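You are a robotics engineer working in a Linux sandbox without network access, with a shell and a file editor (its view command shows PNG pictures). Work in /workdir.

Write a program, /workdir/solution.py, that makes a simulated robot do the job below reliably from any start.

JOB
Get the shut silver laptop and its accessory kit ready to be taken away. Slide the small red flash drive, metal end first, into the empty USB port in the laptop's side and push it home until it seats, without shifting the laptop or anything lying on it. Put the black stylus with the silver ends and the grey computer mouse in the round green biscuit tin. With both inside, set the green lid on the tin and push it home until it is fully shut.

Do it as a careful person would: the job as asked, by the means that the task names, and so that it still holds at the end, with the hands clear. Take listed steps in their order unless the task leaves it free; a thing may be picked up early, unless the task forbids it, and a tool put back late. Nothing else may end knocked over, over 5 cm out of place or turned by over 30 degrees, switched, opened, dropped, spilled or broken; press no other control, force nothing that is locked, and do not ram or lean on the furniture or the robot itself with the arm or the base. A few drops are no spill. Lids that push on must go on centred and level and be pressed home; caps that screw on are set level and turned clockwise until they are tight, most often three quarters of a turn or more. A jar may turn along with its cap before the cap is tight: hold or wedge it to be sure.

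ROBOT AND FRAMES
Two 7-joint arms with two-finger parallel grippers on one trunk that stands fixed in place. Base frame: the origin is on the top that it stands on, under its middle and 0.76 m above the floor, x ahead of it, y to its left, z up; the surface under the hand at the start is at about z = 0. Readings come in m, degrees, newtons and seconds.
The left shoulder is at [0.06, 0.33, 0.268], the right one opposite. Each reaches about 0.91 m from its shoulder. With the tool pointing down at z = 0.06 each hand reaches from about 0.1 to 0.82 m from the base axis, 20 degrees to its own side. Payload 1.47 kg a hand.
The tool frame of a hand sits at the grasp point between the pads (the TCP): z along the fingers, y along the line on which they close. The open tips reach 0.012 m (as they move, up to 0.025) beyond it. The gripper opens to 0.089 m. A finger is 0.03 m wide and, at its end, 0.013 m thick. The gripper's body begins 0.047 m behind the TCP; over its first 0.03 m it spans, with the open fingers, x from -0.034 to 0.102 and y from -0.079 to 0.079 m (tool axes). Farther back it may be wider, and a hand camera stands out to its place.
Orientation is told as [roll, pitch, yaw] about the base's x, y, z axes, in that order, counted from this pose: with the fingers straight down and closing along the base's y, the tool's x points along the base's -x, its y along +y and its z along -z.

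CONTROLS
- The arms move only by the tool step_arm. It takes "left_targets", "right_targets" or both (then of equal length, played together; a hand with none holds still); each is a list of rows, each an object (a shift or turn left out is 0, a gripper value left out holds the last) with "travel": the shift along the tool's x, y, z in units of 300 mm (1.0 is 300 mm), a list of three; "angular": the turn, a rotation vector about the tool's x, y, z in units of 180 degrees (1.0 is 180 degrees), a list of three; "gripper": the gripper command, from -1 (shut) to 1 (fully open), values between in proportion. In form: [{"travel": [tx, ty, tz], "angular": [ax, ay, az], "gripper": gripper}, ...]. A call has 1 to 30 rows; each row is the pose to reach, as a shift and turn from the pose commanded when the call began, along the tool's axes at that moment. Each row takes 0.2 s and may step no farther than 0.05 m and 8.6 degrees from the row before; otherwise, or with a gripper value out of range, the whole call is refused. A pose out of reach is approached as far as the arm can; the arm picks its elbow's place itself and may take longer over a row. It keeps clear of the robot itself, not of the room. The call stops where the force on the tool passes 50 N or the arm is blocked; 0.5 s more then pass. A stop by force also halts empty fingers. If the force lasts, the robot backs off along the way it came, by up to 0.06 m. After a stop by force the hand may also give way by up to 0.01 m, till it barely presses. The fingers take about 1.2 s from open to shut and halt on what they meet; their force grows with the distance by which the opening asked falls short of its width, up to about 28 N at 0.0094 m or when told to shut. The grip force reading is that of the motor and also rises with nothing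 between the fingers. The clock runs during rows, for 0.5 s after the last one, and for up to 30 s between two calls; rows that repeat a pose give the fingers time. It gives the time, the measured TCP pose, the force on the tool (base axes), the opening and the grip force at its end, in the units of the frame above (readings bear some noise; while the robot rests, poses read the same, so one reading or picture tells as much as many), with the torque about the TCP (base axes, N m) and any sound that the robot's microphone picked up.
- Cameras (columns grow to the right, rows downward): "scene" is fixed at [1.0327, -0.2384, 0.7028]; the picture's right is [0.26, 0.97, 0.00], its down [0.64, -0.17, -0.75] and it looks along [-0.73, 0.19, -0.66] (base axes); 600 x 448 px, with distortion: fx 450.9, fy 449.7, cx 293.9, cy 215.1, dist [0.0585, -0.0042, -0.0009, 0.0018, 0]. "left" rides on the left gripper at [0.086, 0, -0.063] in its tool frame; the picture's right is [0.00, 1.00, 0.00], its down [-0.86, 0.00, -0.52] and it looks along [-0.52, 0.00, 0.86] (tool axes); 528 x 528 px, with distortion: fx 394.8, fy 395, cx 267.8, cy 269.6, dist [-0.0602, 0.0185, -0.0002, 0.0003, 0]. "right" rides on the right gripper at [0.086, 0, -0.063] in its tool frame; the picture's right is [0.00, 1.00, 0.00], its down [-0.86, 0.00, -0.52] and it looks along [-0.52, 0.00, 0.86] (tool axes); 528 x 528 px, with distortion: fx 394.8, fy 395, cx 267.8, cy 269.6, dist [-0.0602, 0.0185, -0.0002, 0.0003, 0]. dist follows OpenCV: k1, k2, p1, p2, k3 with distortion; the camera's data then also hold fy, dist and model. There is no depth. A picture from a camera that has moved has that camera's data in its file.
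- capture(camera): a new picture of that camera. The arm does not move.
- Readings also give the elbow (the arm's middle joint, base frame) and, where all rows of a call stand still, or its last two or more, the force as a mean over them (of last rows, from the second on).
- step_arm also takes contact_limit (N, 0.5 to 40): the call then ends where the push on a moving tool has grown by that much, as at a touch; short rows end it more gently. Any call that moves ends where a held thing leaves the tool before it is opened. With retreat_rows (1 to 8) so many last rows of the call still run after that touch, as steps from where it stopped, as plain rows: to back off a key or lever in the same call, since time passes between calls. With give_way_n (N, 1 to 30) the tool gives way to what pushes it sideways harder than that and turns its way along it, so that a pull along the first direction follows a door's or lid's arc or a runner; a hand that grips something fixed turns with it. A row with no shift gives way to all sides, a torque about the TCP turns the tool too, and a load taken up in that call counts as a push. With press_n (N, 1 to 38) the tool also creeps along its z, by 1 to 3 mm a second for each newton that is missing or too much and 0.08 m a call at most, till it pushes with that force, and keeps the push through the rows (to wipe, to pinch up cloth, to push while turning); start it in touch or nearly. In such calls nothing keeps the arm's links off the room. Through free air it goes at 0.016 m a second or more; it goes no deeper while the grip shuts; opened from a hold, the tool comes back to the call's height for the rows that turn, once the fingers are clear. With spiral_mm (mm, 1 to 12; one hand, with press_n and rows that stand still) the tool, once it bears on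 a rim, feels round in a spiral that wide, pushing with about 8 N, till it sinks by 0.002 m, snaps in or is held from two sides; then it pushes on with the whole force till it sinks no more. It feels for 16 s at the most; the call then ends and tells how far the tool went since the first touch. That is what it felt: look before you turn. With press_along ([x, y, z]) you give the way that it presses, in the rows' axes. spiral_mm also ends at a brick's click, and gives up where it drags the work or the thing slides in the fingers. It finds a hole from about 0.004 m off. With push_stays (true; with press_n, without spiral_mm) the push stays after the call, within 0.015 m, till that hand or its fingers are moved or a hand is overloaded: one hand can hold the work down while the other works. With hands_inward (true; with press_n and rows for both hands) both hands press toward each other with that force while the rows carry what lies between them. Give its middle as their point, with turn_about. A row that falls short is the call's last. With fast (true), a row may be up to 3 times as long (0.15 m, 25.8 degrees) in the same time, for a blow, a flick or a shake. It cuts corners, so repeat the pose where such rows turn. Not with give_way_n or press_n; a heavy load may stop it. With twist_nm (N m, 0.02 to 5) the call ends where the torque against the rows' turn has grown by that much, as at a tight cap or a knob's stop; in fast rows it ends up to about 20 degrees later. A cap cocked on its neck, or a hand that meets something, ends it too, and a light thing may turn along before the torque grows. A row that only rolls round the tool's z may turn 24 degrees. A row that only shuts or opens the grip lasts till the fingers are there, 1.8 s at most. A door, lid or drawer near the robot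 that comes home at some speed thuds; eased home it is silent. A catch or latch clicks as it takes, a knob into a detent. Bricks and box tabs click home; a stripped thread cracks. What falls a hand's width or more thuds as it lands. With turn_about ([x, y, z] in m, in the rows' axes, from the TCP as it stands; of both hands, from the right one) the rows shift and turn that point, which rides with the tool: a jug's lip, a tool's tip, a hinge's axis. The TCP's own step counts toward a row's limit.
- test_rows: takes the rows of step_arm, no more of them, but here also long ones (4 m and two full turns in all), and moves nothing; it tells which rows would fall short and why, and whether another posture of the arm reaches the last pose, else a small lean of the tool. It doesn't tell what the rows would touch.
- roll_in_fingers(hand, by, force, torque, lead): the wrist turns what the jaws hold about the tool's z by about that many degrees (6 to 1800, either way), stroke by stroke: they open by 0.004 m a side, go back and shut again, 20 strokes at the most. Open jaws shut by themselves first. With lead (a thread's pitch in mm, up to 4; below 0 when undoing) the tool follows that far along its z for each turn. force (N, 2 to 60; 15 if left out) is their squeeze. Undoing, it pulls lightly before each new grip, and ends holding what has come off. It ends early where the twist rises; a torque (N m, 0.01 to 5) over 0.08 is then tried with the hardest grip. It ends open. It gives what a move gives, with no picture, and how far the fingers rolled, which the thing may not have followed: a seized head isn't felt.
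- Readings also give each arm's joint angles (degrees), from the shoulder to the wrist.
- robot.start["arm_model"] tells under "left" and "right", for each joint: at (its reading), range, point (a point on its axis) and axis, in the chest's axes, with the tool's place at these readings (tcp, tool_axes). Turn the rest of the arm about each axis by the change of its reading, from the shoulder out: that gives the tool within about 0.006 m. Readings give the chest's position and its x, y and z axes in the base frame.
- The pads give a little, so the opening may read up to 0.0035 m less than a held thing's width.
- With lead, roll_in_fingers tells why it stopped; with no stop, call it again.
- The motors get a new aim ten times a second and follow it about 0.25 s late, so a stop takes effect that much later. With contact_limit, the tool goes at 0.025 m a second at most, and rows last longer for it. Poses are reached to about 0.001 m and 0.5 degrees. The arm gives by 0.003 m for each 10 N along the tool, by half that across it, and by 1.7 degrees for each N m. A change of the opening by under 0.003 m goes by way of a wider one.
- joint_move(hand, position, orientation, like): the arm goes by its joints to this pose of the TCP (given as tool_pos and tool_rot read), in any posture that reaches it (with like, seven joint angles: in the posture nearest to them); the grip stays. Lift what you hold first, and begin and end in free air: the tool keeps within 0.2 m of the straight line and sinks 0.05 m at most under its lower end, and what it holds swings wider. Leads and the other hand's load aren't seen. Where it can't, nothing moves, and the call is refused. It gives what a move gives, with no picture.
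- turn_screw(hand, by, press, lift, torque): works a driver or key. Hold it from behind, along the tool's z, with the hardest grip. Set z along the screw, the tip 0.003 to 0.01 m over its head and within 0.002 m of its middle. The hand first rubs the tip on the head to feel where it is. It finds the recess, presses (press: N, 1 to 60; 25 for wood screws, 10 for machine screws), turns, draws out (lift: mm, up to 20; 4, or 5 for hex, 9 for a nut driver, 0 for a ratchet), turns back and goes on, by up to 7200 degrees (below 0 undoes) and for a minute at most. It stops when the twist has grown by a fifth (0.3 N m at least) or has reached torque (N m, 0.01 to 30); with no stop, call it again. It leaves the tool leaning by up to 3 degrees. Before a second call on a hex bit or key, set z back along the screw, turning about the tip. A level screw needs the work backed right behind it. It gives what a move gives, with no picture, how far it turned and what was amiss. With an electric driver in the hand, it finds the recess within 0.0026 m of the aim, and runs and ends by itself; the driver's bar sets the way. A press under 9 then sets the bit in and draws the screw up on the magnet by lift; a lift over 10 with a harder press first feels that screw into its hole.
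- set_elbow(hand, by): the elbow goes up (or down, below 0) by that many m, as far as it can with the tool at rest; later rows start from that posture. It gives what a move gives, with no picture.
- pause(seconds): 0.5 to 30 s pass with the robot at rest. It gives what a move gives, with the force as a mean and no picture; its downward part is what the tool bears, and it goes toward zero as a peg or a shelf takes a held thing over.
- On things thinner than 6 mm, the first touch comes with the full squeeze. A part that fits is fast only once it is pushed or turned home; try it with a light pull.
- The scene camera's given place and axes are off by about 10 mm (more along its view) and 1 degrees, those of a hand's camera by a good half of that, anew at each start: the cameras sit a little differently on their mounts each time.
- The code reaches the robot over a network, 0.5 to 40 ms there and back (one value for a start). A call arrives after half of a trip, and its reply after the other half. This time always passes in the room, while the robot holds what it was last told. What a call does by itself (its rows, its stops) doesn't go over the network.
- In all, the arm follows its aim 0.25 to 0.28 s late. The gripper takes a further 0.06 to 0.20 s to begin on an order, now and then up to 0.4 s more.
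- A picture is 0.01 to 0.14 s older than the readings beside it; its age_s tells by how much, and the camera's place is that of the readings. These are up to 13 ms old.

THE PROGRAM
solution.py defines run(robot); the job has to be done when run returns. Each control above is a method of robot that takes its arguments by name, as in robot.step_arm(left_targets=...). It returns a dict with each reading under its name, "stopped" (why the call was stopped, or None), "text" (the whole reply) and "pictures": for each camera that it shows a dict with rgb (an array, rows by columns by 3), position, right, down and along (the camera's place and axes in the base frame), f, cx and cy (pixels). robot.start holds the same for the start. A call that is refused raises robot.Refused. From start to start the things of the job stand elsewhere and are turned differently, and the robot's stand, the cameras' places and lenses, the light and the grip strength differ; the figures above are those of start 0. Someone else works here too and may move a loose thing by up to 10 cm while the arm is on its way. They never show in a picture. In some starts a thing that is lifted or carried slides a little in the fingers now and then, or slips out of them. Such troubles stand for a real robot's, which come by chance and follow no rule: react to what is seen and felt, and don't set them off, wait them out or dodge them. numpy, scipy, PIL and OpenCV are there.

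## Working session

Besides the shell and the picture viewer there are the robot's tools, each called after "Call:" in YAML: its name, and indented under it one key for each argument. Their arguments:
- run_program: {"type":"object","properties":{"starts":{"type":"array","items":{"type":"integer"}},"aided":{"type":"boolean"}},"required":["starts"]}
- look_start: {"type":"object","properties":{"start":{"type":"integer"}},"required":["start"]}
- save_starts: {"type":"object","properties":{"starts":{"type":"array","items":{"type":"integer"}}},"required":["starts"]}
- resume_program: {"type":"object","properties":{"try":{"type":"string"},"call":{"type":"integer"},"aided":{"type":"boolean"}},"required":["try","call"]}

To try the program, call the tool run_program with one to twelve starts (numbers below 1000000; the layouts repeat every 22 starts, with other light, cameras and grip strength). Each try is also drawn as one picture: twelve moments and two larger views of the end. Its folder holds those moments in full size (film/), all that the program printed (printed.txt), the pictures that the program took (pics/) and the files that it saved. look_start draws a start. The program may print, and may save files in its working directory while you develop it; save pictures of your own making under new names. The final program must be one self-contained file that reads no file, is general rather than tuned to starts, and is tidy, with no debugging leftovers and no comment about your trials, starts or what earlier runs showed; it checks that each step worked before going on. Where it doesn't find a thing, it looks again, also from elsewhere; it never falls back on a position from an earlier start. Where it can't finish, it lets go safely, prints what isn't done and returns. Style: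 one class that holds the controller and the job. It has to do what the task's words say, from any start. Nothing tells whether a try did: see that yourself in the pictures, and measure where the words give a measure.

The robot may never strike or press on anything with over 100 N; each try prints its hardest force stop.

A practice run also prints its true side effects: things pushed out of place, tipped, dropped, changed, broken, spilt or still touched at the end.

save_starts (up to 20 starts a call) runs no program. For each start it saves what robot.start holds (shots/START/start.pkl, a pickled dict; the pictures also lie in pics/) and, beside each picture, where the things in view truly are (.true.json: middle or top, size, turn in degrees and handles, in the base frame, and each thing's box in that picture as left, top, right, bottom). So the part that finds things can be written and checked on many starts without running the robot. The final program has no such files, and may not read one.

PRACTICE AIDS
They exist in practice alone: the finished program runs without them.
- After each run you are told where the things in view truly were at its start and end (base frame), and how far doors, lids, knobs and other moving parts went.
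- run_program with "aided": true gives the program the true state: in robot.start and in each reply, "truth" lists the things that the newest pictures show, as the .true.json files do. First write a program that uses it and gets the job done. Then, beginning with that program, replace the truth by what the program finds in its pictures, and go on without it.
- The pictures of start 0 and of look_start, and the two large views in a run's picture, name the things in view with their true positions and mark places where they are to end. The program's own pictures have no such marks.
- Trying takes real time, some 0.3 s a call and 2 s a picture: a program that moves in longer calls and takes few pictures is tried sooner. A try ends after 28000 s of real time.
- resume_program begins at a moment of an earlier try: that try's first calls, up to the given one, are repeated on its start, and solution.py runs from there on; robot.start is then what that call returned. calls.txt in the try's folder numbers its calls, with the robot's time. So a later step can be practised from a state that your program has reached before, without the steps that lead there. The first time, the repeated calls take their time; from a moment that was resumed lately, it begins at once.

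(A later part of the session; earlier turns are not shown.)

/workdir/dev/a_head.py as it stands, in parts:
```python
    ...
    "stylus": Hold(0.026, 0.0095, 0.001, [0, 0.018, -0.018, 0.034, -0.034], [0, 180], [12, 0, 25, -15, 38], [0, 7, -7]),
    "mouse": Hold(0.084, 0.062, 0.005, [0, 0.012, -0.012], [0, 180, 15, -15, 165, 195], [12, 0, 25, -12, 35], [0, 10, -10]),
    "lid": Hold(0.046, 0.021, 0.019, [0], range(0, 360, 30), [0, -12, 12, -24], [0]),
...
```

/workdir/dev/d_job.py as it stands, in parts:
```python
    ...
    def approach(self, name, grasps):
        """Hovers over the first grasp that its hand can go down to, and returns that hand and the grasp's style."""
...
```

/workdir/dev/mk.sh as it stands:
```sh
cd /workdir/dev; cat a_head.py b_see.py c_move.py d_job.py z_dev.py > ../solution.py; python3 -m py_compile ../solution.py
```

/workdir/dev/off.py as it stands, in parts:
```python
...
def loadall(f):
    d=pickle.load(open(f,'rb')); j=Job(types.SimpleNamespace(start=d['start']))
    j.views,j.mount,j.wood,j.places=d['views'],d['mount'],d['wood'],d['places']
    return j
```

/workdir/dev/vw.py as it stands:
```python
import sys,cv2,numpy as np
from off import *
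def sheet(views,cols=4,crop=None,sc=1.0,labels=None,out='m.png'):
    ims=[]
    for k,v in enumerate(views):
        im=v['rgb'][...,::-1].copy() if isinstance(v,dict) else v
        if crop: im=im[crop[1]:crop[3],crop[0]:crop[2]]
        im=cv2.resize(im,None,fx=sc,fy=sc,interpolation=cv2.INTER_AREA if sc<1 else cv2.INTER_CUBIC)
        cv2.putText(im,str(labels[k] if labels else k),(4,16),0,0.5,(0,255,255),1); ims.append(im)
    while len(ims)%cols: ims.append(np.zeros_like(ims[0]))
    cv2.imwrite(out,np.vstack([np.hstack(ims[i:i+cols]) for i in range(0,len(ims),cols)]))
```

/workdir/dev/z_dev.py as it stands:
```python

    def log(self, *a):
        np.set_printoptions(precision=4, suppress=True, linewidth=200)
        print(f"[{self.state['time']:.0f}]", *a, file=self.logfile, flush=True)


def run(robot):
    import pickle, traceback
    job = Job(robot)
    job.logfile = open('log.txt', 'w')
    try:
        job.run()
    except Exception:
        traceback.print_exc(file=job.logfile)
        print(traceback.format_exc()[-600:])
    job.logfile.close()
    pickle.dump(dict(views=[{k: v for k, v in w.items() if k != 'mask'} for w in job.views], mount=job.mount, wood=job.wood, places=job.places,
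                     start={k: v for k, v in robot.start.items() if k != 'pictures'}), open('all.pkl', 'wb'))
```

Call:
run_program:
  starts: [91,93,94,96,98,99,100,103]

```text
start 91: the program ran to its end; ended at 315 s after 188 calls; force stops 0; side effects: none; picture: runs/024_start91/film.png
truly, at the start (base frame, m): stylus middle [0.544, 0.03, 0.005], turned 7.0 degrees; tin top [0.238, -0.015, 0.004], turned -93.0 degrees; computer mouse middle [0.154, -0.195, 0.019], turned 127.0 degrees; biscuit tin middle [0.238, -0.015, 0.043], turned -93.0 degrees; kitchen scale tare button middle [0.503, 0.235, 0.06], slid to -0.0 (shut 0.0, open 0.002); kitchen scale middle [0.589, 0.29, 0.053], turned -90.0 degrees; laptop lid middle [0.548, 0.25, 0.014], turned to -0.0 degrees (shut 0.0, open 105.0); notebook middle [0.59, 0.29, 0.037], turned 0.0 degrees; laptop middle [0.55, 0.25, 0.007], turned -85.0 degrees; notebook middle [0.59, 0.29, 0.025], turned 0.0 degrees; flash drive middle [0.486, -0.02, 0.004], turned -90.0 degrees; lid middle [0.28, 0.41, 0.017], turned -90.0 degrees; memory card middle [0.342, -0.215, 0.001], turned -20.0 degrees; memory card middle [0.625, 0.098, 0.009], turned 5.0 degrees; mug middle [0.48, -0.31, 0.053], turned 115.0 degrees; stylus stand middle [0.575, -0.21, 0.025], turned -90.0 degrees
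truly, at the end (base frame, m): biscuit tin middle [0.238, -0.015, 0.043], turned -93.0 degrees; memory card middle [0.625, 0.098, 0.009], turned 5.0 degrees; flash drive middle [0.654, 0.082, 0.009], turned 5.0 degrees; kitchen scale tare button middle [0.503, 0.235, 0.06], slid to -0.0 (shut 0.0, open 0.002); kitchen scale middle [0.589, 0.29, 0.053], turned -90.0 degrees; notebook middle [0.59, 0.29, 0.037], turned 0.0 degrees; laptop lid middle [0.548, 0.25, 0.014], turned to -0.0 degrees (shut 0.0, open 105.0); laptop middle [0.55, 0.25, 0.007], turned -85.0 degrees; notebook middle [0.59, 0.29, 0.025], turned 0.0 degrees; pencil middle [0.669, -0.244, 0.089], turned -9.0 degrees; pen middle [0.719, -0.228, 0.075], turned -132.0 degrees; marker pen middle [0.697, -0.233, 0.072], turned 37.0 degrees; stylus stand middle [0.575, -0.21, 0.025], turned -90.0 degrees; pencil middle [0.732, -0.255, 0.089], turned 170.0 degrees; pen middle [0.683, -0.272, 0.075], turned 49.0 degrees; pen pot middle [0.7, -0.249, 0.049], turned -70.0 degrees
truly, parts that move: kitchen scale tare button slides from 0 (shut) to 2 (open) mm: -0 at the start, -0 to -0 on the way, -0 at the end; laptop lid turns from 0 (shut) to 105 (open) degrees: -0 at the start, -0 to -0 on the way, -0 at the end; kitchen timer dial turns from 0 (shut) to 355 (open) degrees: 0 at the start, 0 to 0 on the way, 0 at the end
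The drive is plugged in, and the tin is shut with the stylus and the mouse inside.

start 93: the program ran to its end; ended at 447 s after 266 calls; force stops 0; side effects: none; picture: runs/024_start93/film.png
truly, at the start (base frame, m): stylus middle [0.162, -0.213, 0.005], turned -109.0 degrees; tin top [0.298, 0.012, 0.004], turned 174.0 degrees; computer mouse middle [0.373, -0.189, 0.019], turned -67.0 degrees; biscuit tin middle [0.298, 0.012, 0.043], turned 174.0 degrees; kitchen scale tare button middle [0.503, 0.135, 0.06], slid to -0.0 (shut 0.0, open 0.002); kitchen scale middle [0.589, 0.19, 0.053], turned -90.0 degrees; laptop lid middle [0.548, 0.15, 0.014], turned to -0.0 degrees (shut 0.0, open 105.0); notebook middle [0.59, 0.19, 0.037], turned 0.0 degrees; laptop middle [0.55, 0.15, 0.007], turned -85.0 degrees; notebook middle [0.59, 0.19, 0.025], turned 0.0 degrees; memory card middle [0.625, -0.002, 0.009], turned 5.0 degrees; flash drive middle [0.486, -0.12, 0.004], turned -90.0 degrees; lid middle [0.28, 0.31, 0.017], turned -90.0 degrees; memory card middle [0.342, -0.315, 0.001], turned -20.0 degrees; mug middle [0.48, -0.41, 0.053], turned 115.0 degrees; stylus stand middle [0.575, -0.31, 0.025], turned -90.0 degrees
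truly, at the end (base frame, m): biscuit tin middle [0.298, 0.012, 0.043], turned 174.0 degrees; flash drive middle [0.654, -0.018, 0.009], turned 5.0 degrees; memory card middle [0.625, -0.002, 0.009], turned 5.0 degrees; kitchen scale tare button middle [0.503, 0.135, 0.06], slid to -0.0 (shut 0.0, open 0.002); kitchen scale middle [0.589, 0.19, 0.053], turned -90.0 degrees; laptop lid middle [0.548, 0.15, 0.014], turned to -0.0 degrees (shut 0.0, open 105.0); notebook middle [0.59, 0.19, 0.037], turned 0.0 degrees; laptop middle [0.55, 0.15, 0.007], turned -85.0 degrees; notebook middle [0.59, 0.19, 0.025], turned 0.0 degrees; pencil middle [0.669, -0.344, 0.089], turned -9.0 degrees; pen middle [0.719, -0.328, 0.075], turned -132.0 degrees; marker pen middle [0.697, -0.333, 0.072], turned 37.0 degrees; power bank middle [0.315, 0.77, 0.012], turned -90.0 degrees; lid middle [0.297, 0.012, 0.087], turned -91.0 degrees; pencil middle [0.732, -0.355, 0.089], turned 170.0 degrees; stylus stand middle [0.575, -0.31, 0.025], turned -90.0 degrees
truly, parts that move: kitchen scale tare button slides from 0 (shut) to 2 (open) mm: -0 at the start, -0 to -0 on the way, -0 at the end; laptop lid turns from 0 (shut) to 105 (open) degrees: -0 at the start, -0 to -0 on the way, -0 at the end; kitchen timer dial turns from 0 (shut) to 355 (open) degrees: 0 at the start, 0 to 0 on the way, 0 at the end
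The drive is plugged in, and the tin is shut with the stylus and the mouse inside.

start 94: the program ran to its end; ended at 411 s after 252 calls; force stops 0; side effects: none; picture: runs/024_start94/film.png
truly, at the start (base frame, m): stylus middle [0.576, -0.01, 0.005], turned -29.0 degrees; tin top [0.278, 0.163, 0.004], turned -90.0 degrees; computer mouse middle [0.169, -0.222, 0.019], turned -21.0 degrees; biscuit tin middle [0.278, 0.163, 0.043], turned -90.0 degrees; mug middle [0.48, -0.21, 0.053], turned 115.0 degrees; kitchen scale tare button middle [0.503, 0.335, 0.06], slid to -0.0 (shut 0.0, open 0.002); stylus stand middle [0.575, -0.11, 0.025], turned -90.0 degrees; pencil middle [0.669, -0.144, 0.089], turned -9.0 degrees; memory card middle [0.342, -0.115, 0.001], turned -20.0 degrees; flash drive middle [0.486, 0.08, 0.004], turned -90.0 degrees; kitchen scale middle [0.589, 0.39, 0.053], turned -90.0 degrees; pen middle [0.683, -0.172, 0.075], turned 49.0 degrees; coaster middle [0.487, -0.226, 0.003], turned -90.0 degrees; marker pen middle [0.697, -0.133, 0.072], turned 37.0 degrees; notebook middle [0.59, 0.39, 0.037], turned 0.0 degrees; pen middle [0.719, -0.128, 0.075], turned -132.0 degrees
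truly, at the end (base frame, m): biscuit tin middle [0.281, 0.161, 0.043], turned -90.0 degrees; memory card middle [0.625, 0.198, 0.009], turned 5.0 degrees; flash drive middle [0.654, 0.182, 0.009], turned 5.0 degrees; kitchen scale tare button middle [0.503, 0.335, 0.06], slid to -0.0 (shut 0.0, open 0.002); kitchen scale middle [0.589, 0.39, 0.053], turned -90.0 degrees; notebook middle [0.59, 0.39, 0.037], turned 0.0 degrees; laptop lid middle [0.548, 0.35, 0.014], turned to -0.0 degrees (shut 0.0, open 105.0); laptop middle [0.55, 0.35, 0.007], turned -85.0 degrees; notebook middle [0.59, 0.39, 0.025], turned 0.0 degrees; lid middle [0.281, 0.161, 0.087], turned -86.0 degrees; pencil middle [0.669, -0.144, 0.089], turned -9.0 degrees; marker pen middle [0.697, -0.133, 0.072], turned 37.0 degrees; stylus stand middle [0.575, -0.11, 0.025], turned -90.0 degrees; pen pot middle [0.7, -0.15, 0.049], turned -70.0 degrees
truly, parts that move: kitchen scale tare button slides from 0 (shut) to 2 (open) mm: -0 at the start, -0 to -0 on the way, -0 at the end; laptop lid turns from 0 (shut) to 105 (open) degrees: -0 at the start, -0 to -0 on the way, -0 at the end; kitchen timer dial turns from 0 (shut) to 355 (open) degrees: 0 at the start, 0 to 0 on the way, 0 at the end
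The drive is plugged in, and the tin is shut with the stylus and the mouse inside.

start 96: the program ran to its end; ended at 318 s after 191 calls; force stops 0; side effects: none; picture: runs/024_start96/film.png
truly, at the start (base frame, m): stylus middle [0.64, -0.207, 0.005], turned 19.0 degrees; tin top [0.212, 0.019, 0.004], turned 166.0 degrees; computer mouse middle [0.198, -0.255, 0.019], turned -29.0 degrees; biscuit tin middle [0.212, 0.019, 0.043], turned 166.0 degrees; kitchen scale tare button middle [0.503, 0.085, 0.06], slid to -0.0 (shut 0.0, open 0.002); kitchen scale middle [0.589, 0.14, 0.053], turned -90.0 degrees; notebook middle [0.59, 0.14, 0.037], turned 0.0 degrees; laptop lid middle [0.548, 0.1, 0.014], turned to -0.0 degrees (shut 0.0, open 105.0); notebook middle [0.59, 0.14, 0.025], turned 0.0 degrees; laptop middle [0.55, 0.1, 0.007], turned -85.0 degrees; lid middle [0.28, 0.26, 0.017], turned -90.0 degrees; memory card middle [0.342, -0.365, 0.001], turned -20.0 degrees; flash drive middle [0.486, -0.17, 0.004], turned -90.0 degrees; mug middle [0.48, -0.46, 0.053], turned 115.0 degrees; memory card middle [0.625, -0.052, 0.009], turned 5.0 degrees; stylus stand middle [0.575, -0.36, 0.025], turned -90.0 degrees
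truly, at the end (base frame, m): stylus middle [0.254, 0.014, 0.009], turned 60.0 degrees; tin top [0.212, 0.019, 0.004], turned 166.0 degrees; computer mouse middle [0.194, 0.049, 0.023], turned -164.0 degrees; biscuit tin middle [0.212, 0.019, 0.043], turned 166.0 degrees; memory card middle [0.625, -0.052, 0.009], turned 5.0 degrees; flash drive middle [0.654, -0.068, 0.009], turned 5.0 degrees; kitchen scale tare button middle [0.503, 0.085, 0.06], slid to -0.0 (shut 0.0, open 0.002); folded glasses middle [0.228, 0.82, 0.021], turned -86.0 degrees; kitchen scale middle [0.589, 0.14, 0.053], turned -90.0 degrees; laptop lid middle [0.548, 0.1, 0.014], turned to -0.0 degrees (shut 0.0, open 105.0); notebook middle [0.59, 0.14, 0.037], turned 0.0 degrees; laptop middle [0.55, 0.1, 0.007], turned -85.0 degrees; notebook middle [0.59, 0.14, 0.025], turned 0.0 degrees; pencil middle [0.669, -0.394, 0.089], turned -9.0 degrees; marker pen middle [0.697, -0.383, 0.072], turned 37.0 degrees; power bank middle [0.315, 0.72, 0.012], turned -90.0 degrees
truly, parts that move: kitchen scale tare button slides from 0 (shut) to 2 (open) mm: -0 at the start, -0 to -0 on the way, -0 at the end; laptop lid turns from 0 (shut) to 105 (open) degrees: -0 at the start, -0 to -0 on the way, -0 at the end; kitchen timer dial turns from 0 (shut) to 355 (open) degrees: 0 at the start, 0 to 0 on the way, 0 at the end
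The drive is plugged in, and the tin is shut with the stylus and the mouse inside.

start 98: the program ran to its end; ended at 381 s after 305 calls; force stops 0; side effects: none; picture: runs/024_start98/film.png
truly, at the start (base frame, m): stylus middle [0.399, -0.213, 0.005], turned -11.0 degrees; tin top [0.18, -0.001, 0.004], turned -86.0 degrees; computer mouse middle [0.072, -0.189, 0.019], turned 112.0 degrees; biscuit tin middle [0.18, -0.001, 0.043], turned -86.0 degrees; kitchen scale tare button middle [0.503, 0.135, 0.06], slid to -0.0 (shut 0.0, open 0.002); kitchen scale middle [0.589, 0.19, 0.053], turned -90.0 degrees; laptop lid middle [0.548, 0.15, 0.014], turned to -0.0 degrees (shut 0.0, open 105.0); notebook middle [0.59, 0.19, 0.037], turned 0.0 degrees; notebook middle [0.59, 0.19, 0.025], turned 0.0 degrees; laptop middle [0.55, 0.15, 0.007], turned -85.0 degrees; lid middle [0.28, 0.31, 0.017], turned -90.0 degrees; memory card middle [0.625, -0.002, 0.009], turned 5.0 degrees; memory card middle [0.342, -0.315, 0.001], turned -20.0 degrees; flash drive middle [0.486, -0.12, 0.004], turned -90.0 degrees; mug middle [0.48, -0.41, 0.053], turned 115.0 degrees; stylus middle [0.262, -0.41, 0.005], turned -82.0 degrees
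truly, at the end (base frame, m): biscuit tin middle [0.18, -0.002, 0.043], turned -87.0 degrees; flash drive middle [0.654, -0.018, 0.009], turned 5.0 degrees; memory card middle [0.625, -0.002, 0.009], turned 5.0 degrees; kitchen scale tare button middle [0.503, 0.135, 0.06], slid to -0.0 (shut 0.0, open 0.002); kitchen scale middle [0.589, 0.19, 0.053], turned -90.0 degrees; laptop lid middle [0.548, 0.15, 0.014], turned to -0.0 degrees (shut 0.0, open 105.0); notebook middle [0.59, 0.19, 0.037], turned 0.0 degrees; laptop middle [0.55, 0.15, 0.007], turned -85.0 degrees; notebook middle [0.59, 0.19, 0.025], turned 0.0 degrees; pencil middle [0.669, -0.344, 0.089], turned -9.0 degrees; pen middle [0.719, -0.328, 0.075], turned -132.0 degrees; marker pen middle [0.697, -0.333, 0.072], turned 37.0 degrees; power bank middle [0.315, 0.77, 0.012], turned -90.0 degrees; pencil middle [0.732, -0.355, 0.089], turned 170.0 degrees; stylus stand middle [0.575, -0.31, 0.025], turned -90.0 degrees; pen middle [0.683, -0.372, 0.075], turned 49.0 degrees
truly, parts that move: kitchen scale tare button slides from 0 (shut) to 2 (open) mm: -0 at the start, -0 to -0 on the way, -0 at the end; laptop lid turns from 0 (shut) to 105 (open) degrees: -0 at the start, -0 to -0 on the way, -0 at the end; kitchen timer dial turns from 0 (shut) to 355 (open) degrees: 0 at the start, 0 to 0 on the way, 0 at the end
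The drive is plugged in, and the tin is shut with the stylus and the mouse inside.

start 99: the program ran to its end; ended at 436 s after 249 calls; force stops 0; side effects: none; picture: runs/024_start99/film.png
truly, at the start (base frame, m): stylus middle [0.472, -0.045, 0.005], turned -41.0 degrees; tin top [0.257, 0.177, 0.004], turned 174.0 degrees; computer mouse middle [0.102, -0.176, 0.019], turned -108.0 degrees; biscuit tin middle [0.257, 0.177, 0.043], turned 174.0 degrees; kitchen scale tare button middle [0.503, 0.335, 0.06], slid to -0.0 (shut 0.0, open 0.002); kitchen scale middle [0.589, 0.39, 0.053], turned -90.0 degrees; pencil middle [0.669, -0.144, 0.089], turned -9.0 degrees; notebook middle [0.59, 0.39, 0.037], turned 0.0 degrees; flash drive middle [0.486, 0.08, 0.004], turned -90.0 degrees; mug middle [0.48, -0.21, 0.053], turned 115.0 degrees; laptop lid middle [0.548, 0.35, 0.014], turned to -0.0 degrees (shut 0.0, open 105.0); stylus stand middle [0.575, -0.11, 0.025], turned -90.0 degrees; lid middle [0.28, 0.51, 0.017], turned -90.0 degrees; notebook middle [0.59, 0.39, 0.025], turned 0.0 degrees; laptop middle [0.55, 0.35, 0.007], turned -85.0 degrees; pen middle [0.683, -0.172, 0.075], turned 49.0 degrees
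truly, at the end (base frame, m): biscuit tin middle [0.257, 0.176, 0.043], turned 174.0 degrees; memory card middle [0.625, 0.198, 0.009], turned 5.0 degrees; flash drive middle [0.654, 0.182, 0.009], turned 5.0 degrees; kitchen scale tare button middle [0.503, 0.335, 0.06], slid to -0.0 (shut 0.0, open 0.002); kitchen scale middle [0.589, 0.39, 0.053], turned -90.0 degrees; notebook middle [0.59, 0.39, 0.037], turned 0.0 degrees; laptop lid middle [0.548, 0.35, 0.014], turned to -0.0 degrees (shut 0.0, open 105.0); laptop middle [0.55, 0.35, 0.007], turned -85.0 degrees; notebook middle [0.59, 0.39, 0.025], turned 0.0 degrees; pencil middle [0.669, -0.144, 0.089], turned -9.0 degrees; pen middle [0.719, -0.128, 0.075], turned -132.0 degrees; marker pen middle [0.697, -0.133, 0.072], turned 37.0 degrees; lid middle [0.257, 0.176, 0.088], turned -90.0 degrees; stylus stand middle [0.575, -0.11, 0.025], turned -90.0 degrees; pencil middle [0.732, -0.155, 0.089], turned 170.0 degrees; pen middle [0.683, -0.172, 0.075], turned 49.0 degrees
truly, parts that move: kitchen scale tare button slides from 0 (shut) to 2 (open) mm: -0 at the start, -0 to -0 on the way, -0 at the end; laptop lid turns from 0 (shut) to 105 (open) degrees: -0 at the start, -0 to -0 on the way, -0 at the end; kitchen timer dial turns from 0 (shut) to 355 (open) degrees: 0 at the start, 0 to 0 on the way, 0 at the end
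The drive is plugged in, and the tin is shut with the stylus and the mouse inside.

start 100: the program ran to its end; ended at 352 s after 193 calls; force stops 0; side effects: none; picture: runs/024_start100/film.png
truly, at the start (base frame, m): stylus middle [0.319, -0.363, 0.005], turned -86.0 degrees; computer mouse middle [0.106, -0.518, 0.019], turned -165.0 degrees; biscuit tin middle [0.209, -0.152, 0.043], turned -172.0 degrees; mug middle [0.48, -0.61, 0.053], turned 115.0 degrees; memory card middle [0.342, -0.515, 0.001], turned -20.0 degrees; charging cord middle [0.373, 0.434, 0.002]; charging plug middle [0.45, 0.376, 0.004], turned -180.0 degrees; power bank middle [0.315, 0.57, 0.012], turned -90.0 degrees; pencil middle [0.669, -0.544, 0.089], turned -9.0 degrees; flash drive middle [0.486, -0.32, 0.004], turned -90.0 degrees; stylus stand middle [0.575, -0.51, 0.025], turned -90.0 degrees; stylus middle [0.262, -0.61, 0.005], turned -82.0 degrees; coaster middle [0.488, -0.626, 0.003], turned -90.0 degrees; pen middle [0.683, -0.572, 0.075], turned 49.0 degrees; marker pen middle [0.697, -0.533, 0.072], turned 37.0 degrees; pen middle [0.719, -0.528, 0.075], turned -132.0 degrees
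truly, at the end (base frame, m): biscuit tin middle [0.209, -0.154, 0.043], turned -172.0 degrees; memory card middle [0.625, -0.202, 0.009], turned 5.0 degrees; flash drive middle [0.653, -0.218, 0.009], turned 5.0 degrees; kitchen scale tare button middle [0.503, -0.065, 0.06], slid to -0.0 (shut 0.0, open 0.002); kitchen scale middle [0.589, -0.01, 0.053], turned -90.0 degrees; laptop lid middle [0.548, -0.05, 0.014], turned to -0.0 degrees (shut 0.0, open 105.0); notebook middle [0.59, -0.01, 0.037], turned 0.0 degrees; laptop middle [0.55, -0.05, 0.007], turned -85.0 degrees; folded glasses middle [0.228, 0.67, 0.021], turned -86.0 degrees; notebook middle [0.59, -0.01, 0.025], turned 0.0 degrees; glasses case middle [0.28, 0.85, 0.02], turned -80.0 degrees; stylus stand middle [0.575, -0.51, 0.025], turned -90.0 degrees; power bank middle [0.315, 0.57, 0.012], turned -90.0 degrees
truly, parts that move: kitchen scale tare button slides from 0 (shut) to 2 (open) mm: -0 at the start, -0 to -0 on the way, -0 at the end; laptop lid turns from 0 (shut) to 105 (open) degrees: -0 at the start, -0 to -0 on the way, -0 at the end
The drive is plugged in, and the tin is shut with the stylus and the mouse inside.

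start 103: the program ran to its end; ended at 417 s after 294 calls; force stops 0; side effects: none; picture: runs/024_start103/film.png
truly, at the start (base frame, m): stylus middle [0.225, -0.289, 0.005], turned 105.0 degrees; tin top [0.194, 0.046, 0.004], turned 0.0 degrees; computer mouse middle [0.07, -0.166, 0.019], turned -7.0 degrees; biscuit tin middle [0.194, 0.046, 0.043], turned 0.0 degrees; kitchen scale tare button middle [0.453, 0.085, 0.06], slid to -0.0 (shut 0.0, open 0.002); kitchen scale middle [0.539, 0.14, 0.053], turned -90.0 degrees; laptop lid middle [0.498, 0.1, 0.014], turned to -0.0 degrees (shut 0.0, open 105.0); notebook middle [0.54, 0.14, 0.037], turned 0.0 degrees; notebook middle [0.54, 0.14, 0.025], turned 0.0 degrees; laptop middle [0.5, 0.1, 0.007], turned -85.0 degrees; flash drive middle [0.436, -0.17, 0.004], turned -90.0 degrees; lid middle [0.23, 0.26, 0.017], turned -90.0 degrees; memory card middle [0.575, -0.052, 0.009], turned 5.0 degrees; memory card middle [0.292, -0.365, 0.001], turned -20.0 degrees; stylus stand middle [0.525, -0.36, 0.025], turned -90.0 degrees; mug middle [0.43, -0.46, 0.053], turned 115.0 degrees
truly, at the end (base frame, m): biscuit tin middle [0.194, 0.046, 0.043], turned 0.0 degrees; memory card middle [0.575, -0.052, 0.009], turned 5.0 degrees; flash drive middle [0.604, -0.068, 0.009], turned 5.0 degrees; kitchen scale tare button middle [0.453, 0.085, 0.06], slid to -0.0 (shut 0.0, open 0.002); kitchen scale middle [0.539, 0.14, 0.053], turned -90.0 degrees; laptop lid middle [0.498, 0.1, 0.014], turned to -0.0 degrees (shut 0.0, open 105.0); notebook middle [0.54, 0.14, 0.037], turned 0.0 degrees; laptop middle [0.5, 0.1, 0.007], turned -85.0 degrees; notebook middle [0.54, 0.14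, 0.025], turned 0.0 degrees; pencil middle [0.619, -0.394, 0.089], turned -9.0 degrees; marker pen middle [0.647, -0.383, 0.072], turned 37.0 degrees; stylus stand middle [0.525, -0.36, 0.025], turned -90.0 degrees; pen middle [0.633, -0.422, 0.075], turned 49.0 degrees; pen pot middle [0.65, -0.399, 0.049], turned -70.0 degrees; lid middle [0.194, 0.046, 0.088], turned -90.0 degrees
truly, parts that move: kitchen scale tare button slides from 0 (shut) to 2 (open) mm: -0 at the start, -0 to -0 on the way, -0 at the end; laptop lid turns from 0 (shut) to 105 (open) degrees: -0 at the start, -0 to -0 on the way, -0 at the end; kitchen timer dial turns from 0 (shut) to 355 (open) degrees: 0 at the start, 0 to 0 on the way, 0 at the end
The drive is plugged in, and the tin is shut with the stylus and the mouse inside.
```

```bash
cd /workdir && cat > dev/lg2.sh <<'E'
# very brief log
for d in "$@"; do echo "== $d"; grep -v -e 'locate.*True' -e ' descend' -e 'port score' -e 'closed' -e 'swing refused' -e '\] port' -e 'berth' -e 'lid ref' -e 'TOUCH' -e 'as much as was asked' -e ' pressed \[' -e 'review' -e '  lowered' -e 'lid felt' $d/log.txt | sed 's/np.float64//g; s/array//g; s/  */ /g; s/stopped in row [0-9]* ([a-z]* hand): //; s/\(\.[0-9]\{4\}\)[0-9]*/\1/g; s/\(approach.*)) \).*/\1/; s/\(at port: slide [^[]*\).*/\1/; s/\(depth [0-9.-]*\) \[.*/\1/' | cut -c1-130; done
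E
sh dev/lg2.sh runs/024_*
```

```text
== runs/024_start100
[100] approach drive right (-0.013, 0, 0, 0) ((0.19), (0.0), (0.115)) 
[132] at port: slide -0.7694 0.4868 
[138] depth 0.0112 None
[159] approach stylus right (0, 0, 12, 0) ((0.0), (0.0), (0.037)) 
[198] in tin stylus 1.0 [ 0.036 0.015 128. ]
[217] approach mouse right (0, 0, -12, 0) ((0.6), (0.0), (0.219)) 
[246] approach mouse right (0, 180, 12, 0) ((0.0), (0.0), (0.195)) 
[286] in tin mouse 0.98 [ -0.016 0.002 132. ]
[307] approach lid left (0, 150, 0, 0) ((0.0), (0.0), (0.107)) 
[326] lid lowered [ 0.0007 -0.001 0.0075 0.1 -0.2 0.1 ] False
[328] lid pushed [ 0.0011 -0.0016 -0.0001 0. 0.2 0.1 ] True
[333] lid pressed -0.0001
== runs/024_start103
[115] approach drive right (-0.013, 0, 0, 0) ((0.27), (0.9), (0.131)) 
[147] at port: slide -0.6188 -3.9497 
[147] set down drive True 0.0149
[164] approach drive right (-0.013, 0, 0, 0) ((0.32), (1.5), (0.265)) 
[181] at port: slide -0.5249 -0.7176 
[186] depth 0.0112 None
[211] approach stylus right (0, 180, 38, 0) ((0.66), (0.1), (0.202)) 
[249] in tin stylus 1.0 [ 0.018 0.051 160. ]
[268] approach mouse left (0.012, 0, 12, 0) ((0.37), (2.2), (0.042)) 
[283] stop left [ 0.089 -0.1354 0.165 82.8 11.4 0. ] the held thing left the tool; the commanded pose is now the None
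[283] set down mouse False 0.0
[294] in tin mouse 0.55 [ 0.02 0.047 156. ]
[310] approach mouse left (0, 0, 12, 0) ((0.03), (0.4), (0.052)) 
[350] in tin mouse 1.0 [ -0.002 -0.029 100. ]
[367] approach lid left (0, 150, -12, 0) ((0.3), (0.0), (0.046)) 
[377] draw clear [ 0.01 -0.0042]
[388] lid lowered [ 0.0004 -0.0003 0.0072 0. -0.2 0. ] False
[390] lid pushed [ 0.001 -0.0004 0.0044 0.1 -0.1 0. ] True
[396] lid pressed 0.0004
== runs/024_start91
[106] approach drive left (-0.013, 0, 0, 0) ((0.19), (0.0), (0.028)) 
[133] at port: slide -0.1624 0.3296 
[141] depth 0.0110
[155] approach stylus left (0, 180, 12, 0) ((0.0), (0.0), (0.113)) 
[190] in tin stylus 1.0 [ 0.025 0.031 160. ]
[208] approach mouse right (0, 0, 12, 0) ((0.05), (0.6), (0.007)) 
[249] in tin mouse 1.0 [ -0.017 -0.009 176. ]
[271] approach lid left (0, 210, 0, 0) ((0.0), (0.0), (0.247)) 
[292] lid lowered [ 0.0003 0.0013 0.0056 0.1 -0.4 0.3 ] False
[294] lid pushed [ 0.0003 0.0005 -0.0004 0. -0.4 0.4 ] True
[299] lid pressed 0.0003
== runs/024_start93
[116] approach drive right (-0.013, 0, 0, 0) ((0.39), (2.4), (0.03)) 
[149] at port: slide -0.6111 -5.6714 
[149] set down drive True 0.0149
[165] approach drive right (-0.013, 0, 0, 0) ((0.19), (0.0), (0.199)) 
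[182] at port: slide 0.5379 0.1859 
[189] depth 0.0108
[213] approach stylus right (0, 0, 25, 0) ((0.35), (0.3), (0.04)) 
[253] in tin stylus 1.0 [ 0.043 -0.016 76. ]
[273] approach mouse right (0, 180, 12, 0) ((0.0), (0.0), (0.04)) 
[289] stop right [ 0.3705 -0.18 0.1639 -156.1 12.4 0.4 ] the held thing left the tool; the commanded pose is now the None
[289] set down mouse False 0.0243
[298] in tin mouse 0.59 [ 0.008 0.049 168. ]
[316] approach mouse right (0, 180, 12, 0) ((0.0), (0.0), (0.038)) 
[353] in tin mouse 0.96 [-0.012 0.01 84. ]
[367] approach lid left (0, 180, 0, 0) ((0.0), (0.0), (0.141)) 
[380] stop left [ 0.3179 0.2325 0.174 -179.9 -0.1 0.1 ] the held thing left the tool; the commanded pose is now the thud
[380] set down lid False 0.0
[404] approach lid left (0, 180, 0, 0) ((0.0), (0.0), (0.14)) 
[423] lid lowered [-0.0012 -0. 0.0056 0. 0. 0. ] False
[426] lid pushed [-0.0006 0.0001 0.0001 0. 0.1 0. ] True
[431] lid pressed -0.0001
== runs/024_start94
[112] approach drive left (-0.013, 0, 0, 0) ((0.27), (0.9), (0.009)) 
[139] at port: slide -0.3756 -1.3756 
[139] set down drive True 0.0145
[154] approach drive left (-0.013, 0, 0, 0) ((0.25), (0.7), (0.218)) 
[172] at port: slide -1.1924 0.7580 
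[178] depth 0.0120
[199] approach stylus left (0, 0, 12, 0) ((0.0), (0.0), (0.153)) 
[239] in tin stylus 1.0 [ -0.018 -0.039 132. ]
[265] approach mouse right (0, 0, 25, 0) ((0.35), (0.3), (0.177)) 
[302] in tin mouse 0.91 [ 0.018 0.03 84. ]
[318] approach lid left (0, 210, 0, 0) ((0.0), (0.0), (0.169)) 
[331] stop left [ 0.3189 0.4517 0.1752 -150.1 0.3 0. ] the held thing left the tool; the commanded pose is now the thud
[331] set down lid False 0.0
[358] approach lid left (0, 210, 0, 0) ((0.0), (0.0), (0.165)) 
[380] lid lowered [ 0.0009 -0.0003 0.0069 0.1 -0.2 0. ] False
[382] lid pushed [ 0.0023 -0.0012 0.0025 0.1 0.1 -0.1 ] True
[387] lid pressed 0.0001
== runs/024_start96
[115] approach drive right (-0.013, 0, 0, 0) ((0.19), (0.0), (0.127)) 
[147] at port: slide -0.1749 -0.9885 
[153] depth 0.0124
[166] approach stylus right (0, 180, 12, 0) ((0.01), (0.1), (0.281)) 
[204] in tin stylus 1.0 [ 0.042 -0.007 60. ]
[228] approach mouse right (0, 0, 25, 0) ((0.32), (0.0), (0.047)) 
[268] in tin mouse 0.95 [ -0.017 0.027 100. ]
[276] approach lid right (0, 240, 0, 0) ((0.0), (0.0), (0.084)) 
[296] lid lowered [ 0.001 0.0002 0.0133 0.1 -0.1 0.1 ] False
[299] lid pushed [-0.0009 0.0008 -0.0007 -0.2 -0.2 -1.2 ] True
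[304] lid pressed 0.0002
== runs/024_start98
[113] approach drive right (-0.013, 0, 0, 0) ((0.29), (1.1), (0.11)) 
[145] at port: slide -0.6573 -0.7873 
[151] depth 0.0126
[173] approach stylus right (0, 0, 12, 0) ((0.0), (0.0), (0.096)) 
[212] in tin stylus 1.0 [ 0.034 -0.028 32. ]
[236] approach mouse right (0, 0, 25, 0) ((0.38), (0.7), (0.007)) 
[247] locate mouse False [ 0.0725 -0.1881 20.6423]
[277] approach mouse left (0, 195, 0, 10) ((2.13), (0.0), (0.008)) 
[315] in tin mouse 0.98 [-0.025 0.004 28. ]
[336] approach lid left (0, 180, 0, 0) ((0.0), (0.0), (0.155)) 
[356] lid lowered [-0.0009 -0.0006 0.0046 0. 0. -0.1 ] False
[358] lid pushed [ 0.0001 -0.0006 -0.0002 0.1 0.1 0. ] True
[363] lid pressed 0.0003
== runs/024_start99
[113] approach drive left (-0.013, 0, 0, 0) ((0.19), (0.0), (0.034)) 
[140] at port: slide -0.3098 0.4116 
[146] depth 0.0110 None
[160] approach stylus left (0, 0, 12, 0) ((0.0), (0.0), (0.115)) 
[200] in tin stylus 1.0 [-0.036 -0.019 92. ]
[228] approach mouse left (-0.012, 0, 12, 0) ((1.06), (10.5), (0.21)) 
[243] stop left [ 0.1212 -0.1744 0.1652 164.7 12.3 0. ] the held thing left the tool; the commanded pose is now the None
[243] set down mouse False 0.0003
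[256] in tin mouse 0.49 [ 0.016 0.041 164. ]
[274] approach mouse left (0, 0, 12, 0) ((0.1), (1.2), (0.203)) 
[290] stop left [ 0.2181 -0.0529 0.1632 -162.1 12.1 0. ] the held thing left the tool; the commanded pose is now the None
[290] set down mouse False 0.0
[302] in tin mouse 0.52 [ 0.011 0.044 168. ]
[325] approach mouse left (0, 180, 12, 0) ((0.12), (1.4), (0.139)) 
[365] in tin mouse 0.98 [ 0.011 -0.013 96. ]
[383] approach lid left (0, 210, 0, 0) ((0.0), (0.0), (0.154)) 
[403] lid lowered [ 0.0008 -0.0004 0.0059 0. 0. 0. ] False
[405] lid pushed [ 0.0013 -0.0004 0. -0. 0.1 0.1 ] True
[410] lid pressed 0.0005
```

```bash
cd /workdir/dev && grep -h -e 'closed mouse' -e 'closed lid' -e 'locate mouse' -e 'locate lid' ../runs/024_start{93,99}/log.txt | cut -c1-120; python3 - <<'E'
from vw import *
ims=[];lab=[]
for r in ('024_start93','024_start99','024_start103','024_start94'):
    j=loadall(f'../runs/{r}/all.pkl')
    vs=[(k,v) for k,v in enumerate(j.views) if 0.135<v['pose'][2]<0.155 and v['width']>0.04]
    for k,v in vs: ims.append(v); lab.append(f'{r[4:]} {k}')
sheet(ims,6,None,0.42,lab)
E
```

```text
[54]   locate lid True [0.2811 0.3103 0.    ] 0.96/1.00
[54]   locate mouse True [ 0.3737 -0.1898 23.2803] 0.91/0.93 0.40/0.56
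[264]   locate mouse True [ 0.3735 -0.1891 21.3233] 0.94/0.88 0.61/0.57 0.62/0.88
[276]   locate mouse True [ 0.3739 -0.1904 21.9197] 0.94/0.88 0.62/0.88
[284]   locate mouse True [ 0.3742 -0.1901 19.2556] 0.70/0.81 0.62/0.77
[287]  closed mouse 0.0627 [   0.372    -0.19      0.0275 -158.       12.        0.2   ]
[307]   locate mouse True [ 0.362  -0.1923 24.0014] 0.93/0.90 0.28/0.45 0.62/0.89
[319]   locate mouse True [ 0.3628 -0.1938 23.5679] 0.94/0.86 0.62/0.86
[327]   locate mouse True [ 0.3628 -0.1938 23.3034] 0.70/0.75 0.62/0.75
[330]  closed mouse 0.0627 [   0.3606   -0.1931    0.0285 -156.6      11.9      -0.2   ]
[358]   locate lid True [ 0.2808  0.3096 -0.0001] 0.85/1.00 0.62/1.00
[370]   locate lid True [ 0.281   0.3105 -0.    ] 0.81/1.00 0.62/1.00
[378]  closed lid 0.0213 [   0.2818    0.3103    0.0453 -180.        0.       -0.2   ]
[395]   locate lid True [0.2816 0.3095 0.0001] 0.87/1.00
[406]   locate lid True [ 0.281   0.3107 -0.0001] 0.82/1.00 0.62/1.00
[414]  closed lid 0.021 [   0.2817    0.3099    0.045  -180.        0.        0.    ]
[52]   locate lid True [ 0.2806  0.5104 -0.0001] 0.90/1.00
[52]   locate mouse True [  0.1015  -0.178  163.943 ] 0.81/0.94
[212]   locate mouse True [  0.1015  -0.1754 160.6051] 0.94/0.91 0.62/0.91
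[230]   locate mouse True [  0.1017  -0.1748 162.7456] 0.95/0.89 0.62/0.89
[238]   locate mouse True [  0.1046  -0.1753 158.8013] 0.75/0.81 0.62/0.81
[240]  closed mouse 0.0596 [  0.1129  -0.1778   0.0294 162.8     12.1     -0.1   ]
[268]   locate mouse True [  0.1086  -0.1718 164.2719] 0.94/0.88 0.62/0.88
[276]   locate mouse True [  0.1084  -0.1723 161.9525] 0.95/0.84 0.57/0.45 0.62/0.88
[285]   locate mouse True [  0.1061  -0.1715 160.6414] 0.83/0.76 0.62/0.76
[287]  closed mouse 0.0627 [  0.1057  -0.172    0.0292 161.8     12.3      0.1   ]
[316]   locate mouse True [  0.0928  -0.1025 167.7257] 0.95/0.84
[327]   locate mouse True [  0.0913  -0.1032 165.5739] 0.94/0.92 0.45/0.65 0.62/0.92
[335]   locate mouse True [  0.0912  -0.104  164.5761] 0.83/0.87 0.62/0.87
[338]  closed mouse 0.0633 [  0.0937  -0.1035   0.0289 -14.5     12.1     -0.2   ]
[376]   locate lid True [0.2799 0.5107 0.    ] 0.97/1.00 0.62/1.00
[385]   locate lid True [0.2807 0.5112 0.0001] 0.76/1.00 0.62/1.00
[393]  closed lid 0.0206 [   0.2805    0.5116    0.0456 -150.        0.        0.1   ]
```

View /workdir/dev/m.png

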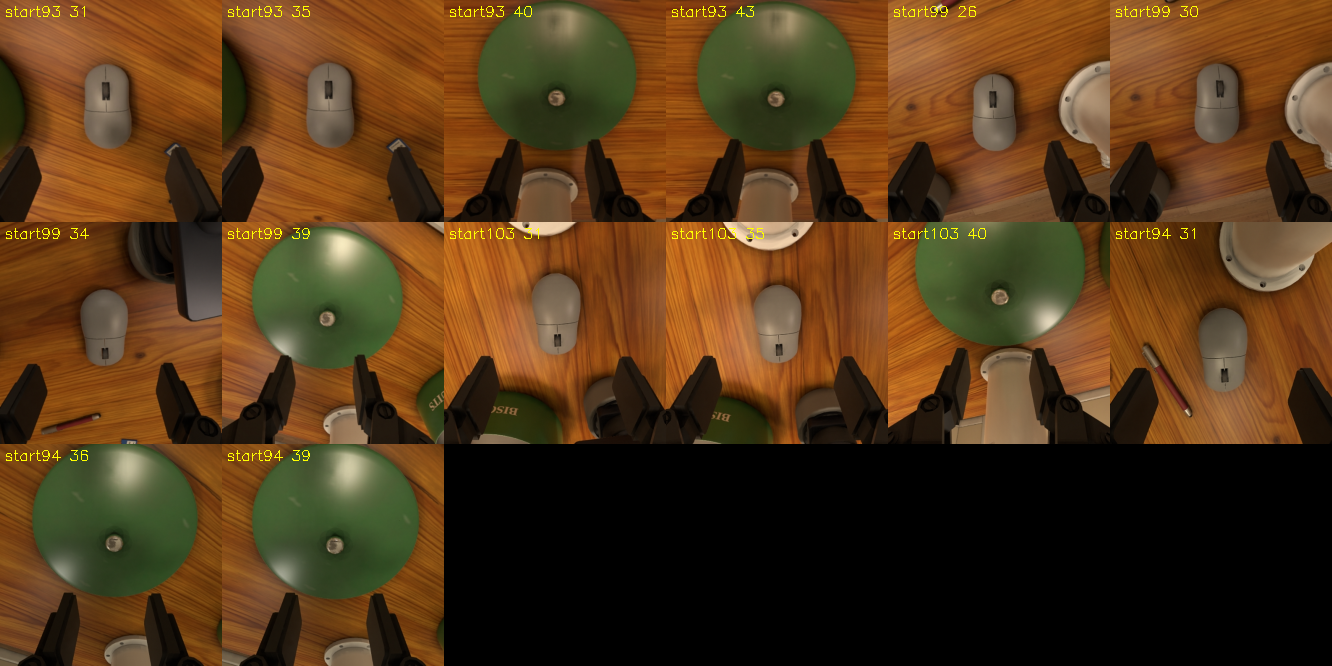

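```bash
cd /workdir/dev && sed -n '/approach mouse/,/closed mouse/p' ../runs/024_start100/log.txt | sed 's/np.float64//g; s/  */ /g' | cut -c1-170; sed -n '/approach mouse/,/closed mouse/p' ../runs/024_start98/log.txt | sed 's/np.float64//g; s/  */ /g' | grep -v refused | cut -c1-170; python3 - <<'E'
from vw import *
ims=[];lab=[]
for r in ('024_start98','024_start100'):
    j=loadall(f'../runs/{r}/all.pkl')
    vs=[(k,v) for k,v in enumerate(j.views) if v['pose'][2]<0.155 and 0.075<v['width']<0.087]
    for k,v in vs: ims.append(v); lab.append(f'{r[4:]} {k}')
sheet(ims,4,None,0.55,lab)
E
```

```text
[217] approach mouse right (0, 0, -12, 0) ((0.6), (0.0), (0.219)) [-75. -47. -1. 146. -1. 92. 1.]
[220] locate mouse True [ 0.1053 -0.5159 105.9835] 0.94/0.84 0.62/0.84
[220] descend mouse shift [0.1992 1.5621 0. 2.2901 0. 0. ]
[227] locate mouse True [ 0.0985 -0.4917 112.7196] 0.45/0.66 0.62/0.47
[227] descend mouse shift [-6.5129 24.3012 0. 6.736 0. 0. ]
[236] locate mouse True [ 0.1048 -0.517 103.217 ] 0.94/0.89 0.62/0.49
[246] approach mouse right (0, 180, 12, 0) ((0.0), (0.0), (0.195)) [ -33. -56. -29. 145. -18. 98. -152.]
[249] locate mouse True [ 0.1053 -0.5163 102.5436] 0.92/0.93 0.62/0.93
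[249] descend mouse shift [ 0.4288 0.763 0. -0.6734 0. 0. ]
[257] locate mouse True [ 0.104 -0.5206 97.1909] 0.73/0.85 0.62/0.85
[257] descend mouse shift [-1.5012 -4.3555 -0. -5.3527 0. 0. ]
[259] closed mouse 0.0634 [ 0.1065 -0.5181 0.0296 -77.4 11.6 0.1 ]
[236] approach mouse right (0, 0, 25, 0) ((0.38), (0.7), (0.007)) [ 61. -54. -3. 151. 13. 103. -141.]
[239] locate mouse True [ 0.0725 -0.1881 20.6423] 0.94/0.86 0.62/0.86
[239] descend mouse shift [ 0.5296 0.2303 0. -1.0247 0. 0. ]
[247] locate mouse False [ 0.0725 -0.1881 20.6423]
[260] locate mouse True [ 0.1633 -0.1718 23.1308] 0.94/0.93
[277] approach mouse left (0, 195, 0, 10) ((2.13), (0.0), (0.008)) [ 77. 15. -1. 90. 4. 84. 114.]
[281] locate mouse True [ 0.1648 -0.1713 19.0236] 0.92/0.92 0.25/0.50 0.62/0.92
[281] descend mouse shift [ 1.3941 0.4223 0. -4.1071 0. 0. ]
[289] locate mouse True [ 0.1627 -0.1712 18.7224] 0.83/0.81 0.62/0.81
[289] descend mouse shift [-2.1923 0.0857 0. -0.3012 0. 0. ]
[291] closed mouse 0.0624 [ 0.1665 -0.1731 0.0331 -146.1 -0.2 9.7 ]
```

View /workdir/dev/m.png

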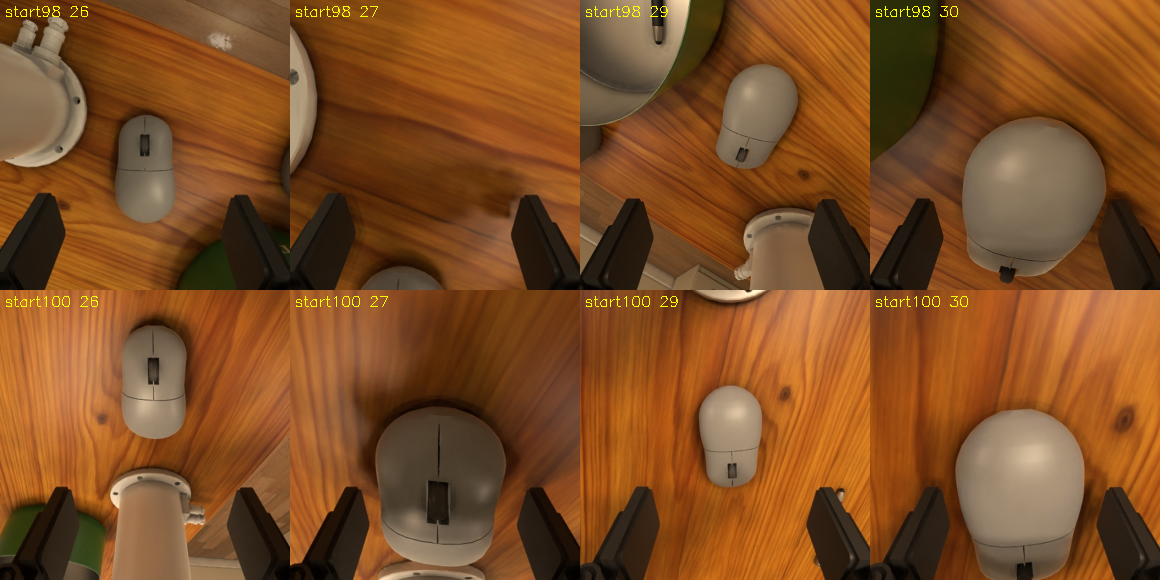

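```bash
cd /workdir/dev && sed -i 's/"mouse": Hold(0.084, 0.062, 0.005,/"mouse": Hold(0.084, 0.062, 0.0025,/' a_head.py && grep -c '0.062, 0.0025' a_head.py && sh mk.sh
```

```text
1
```

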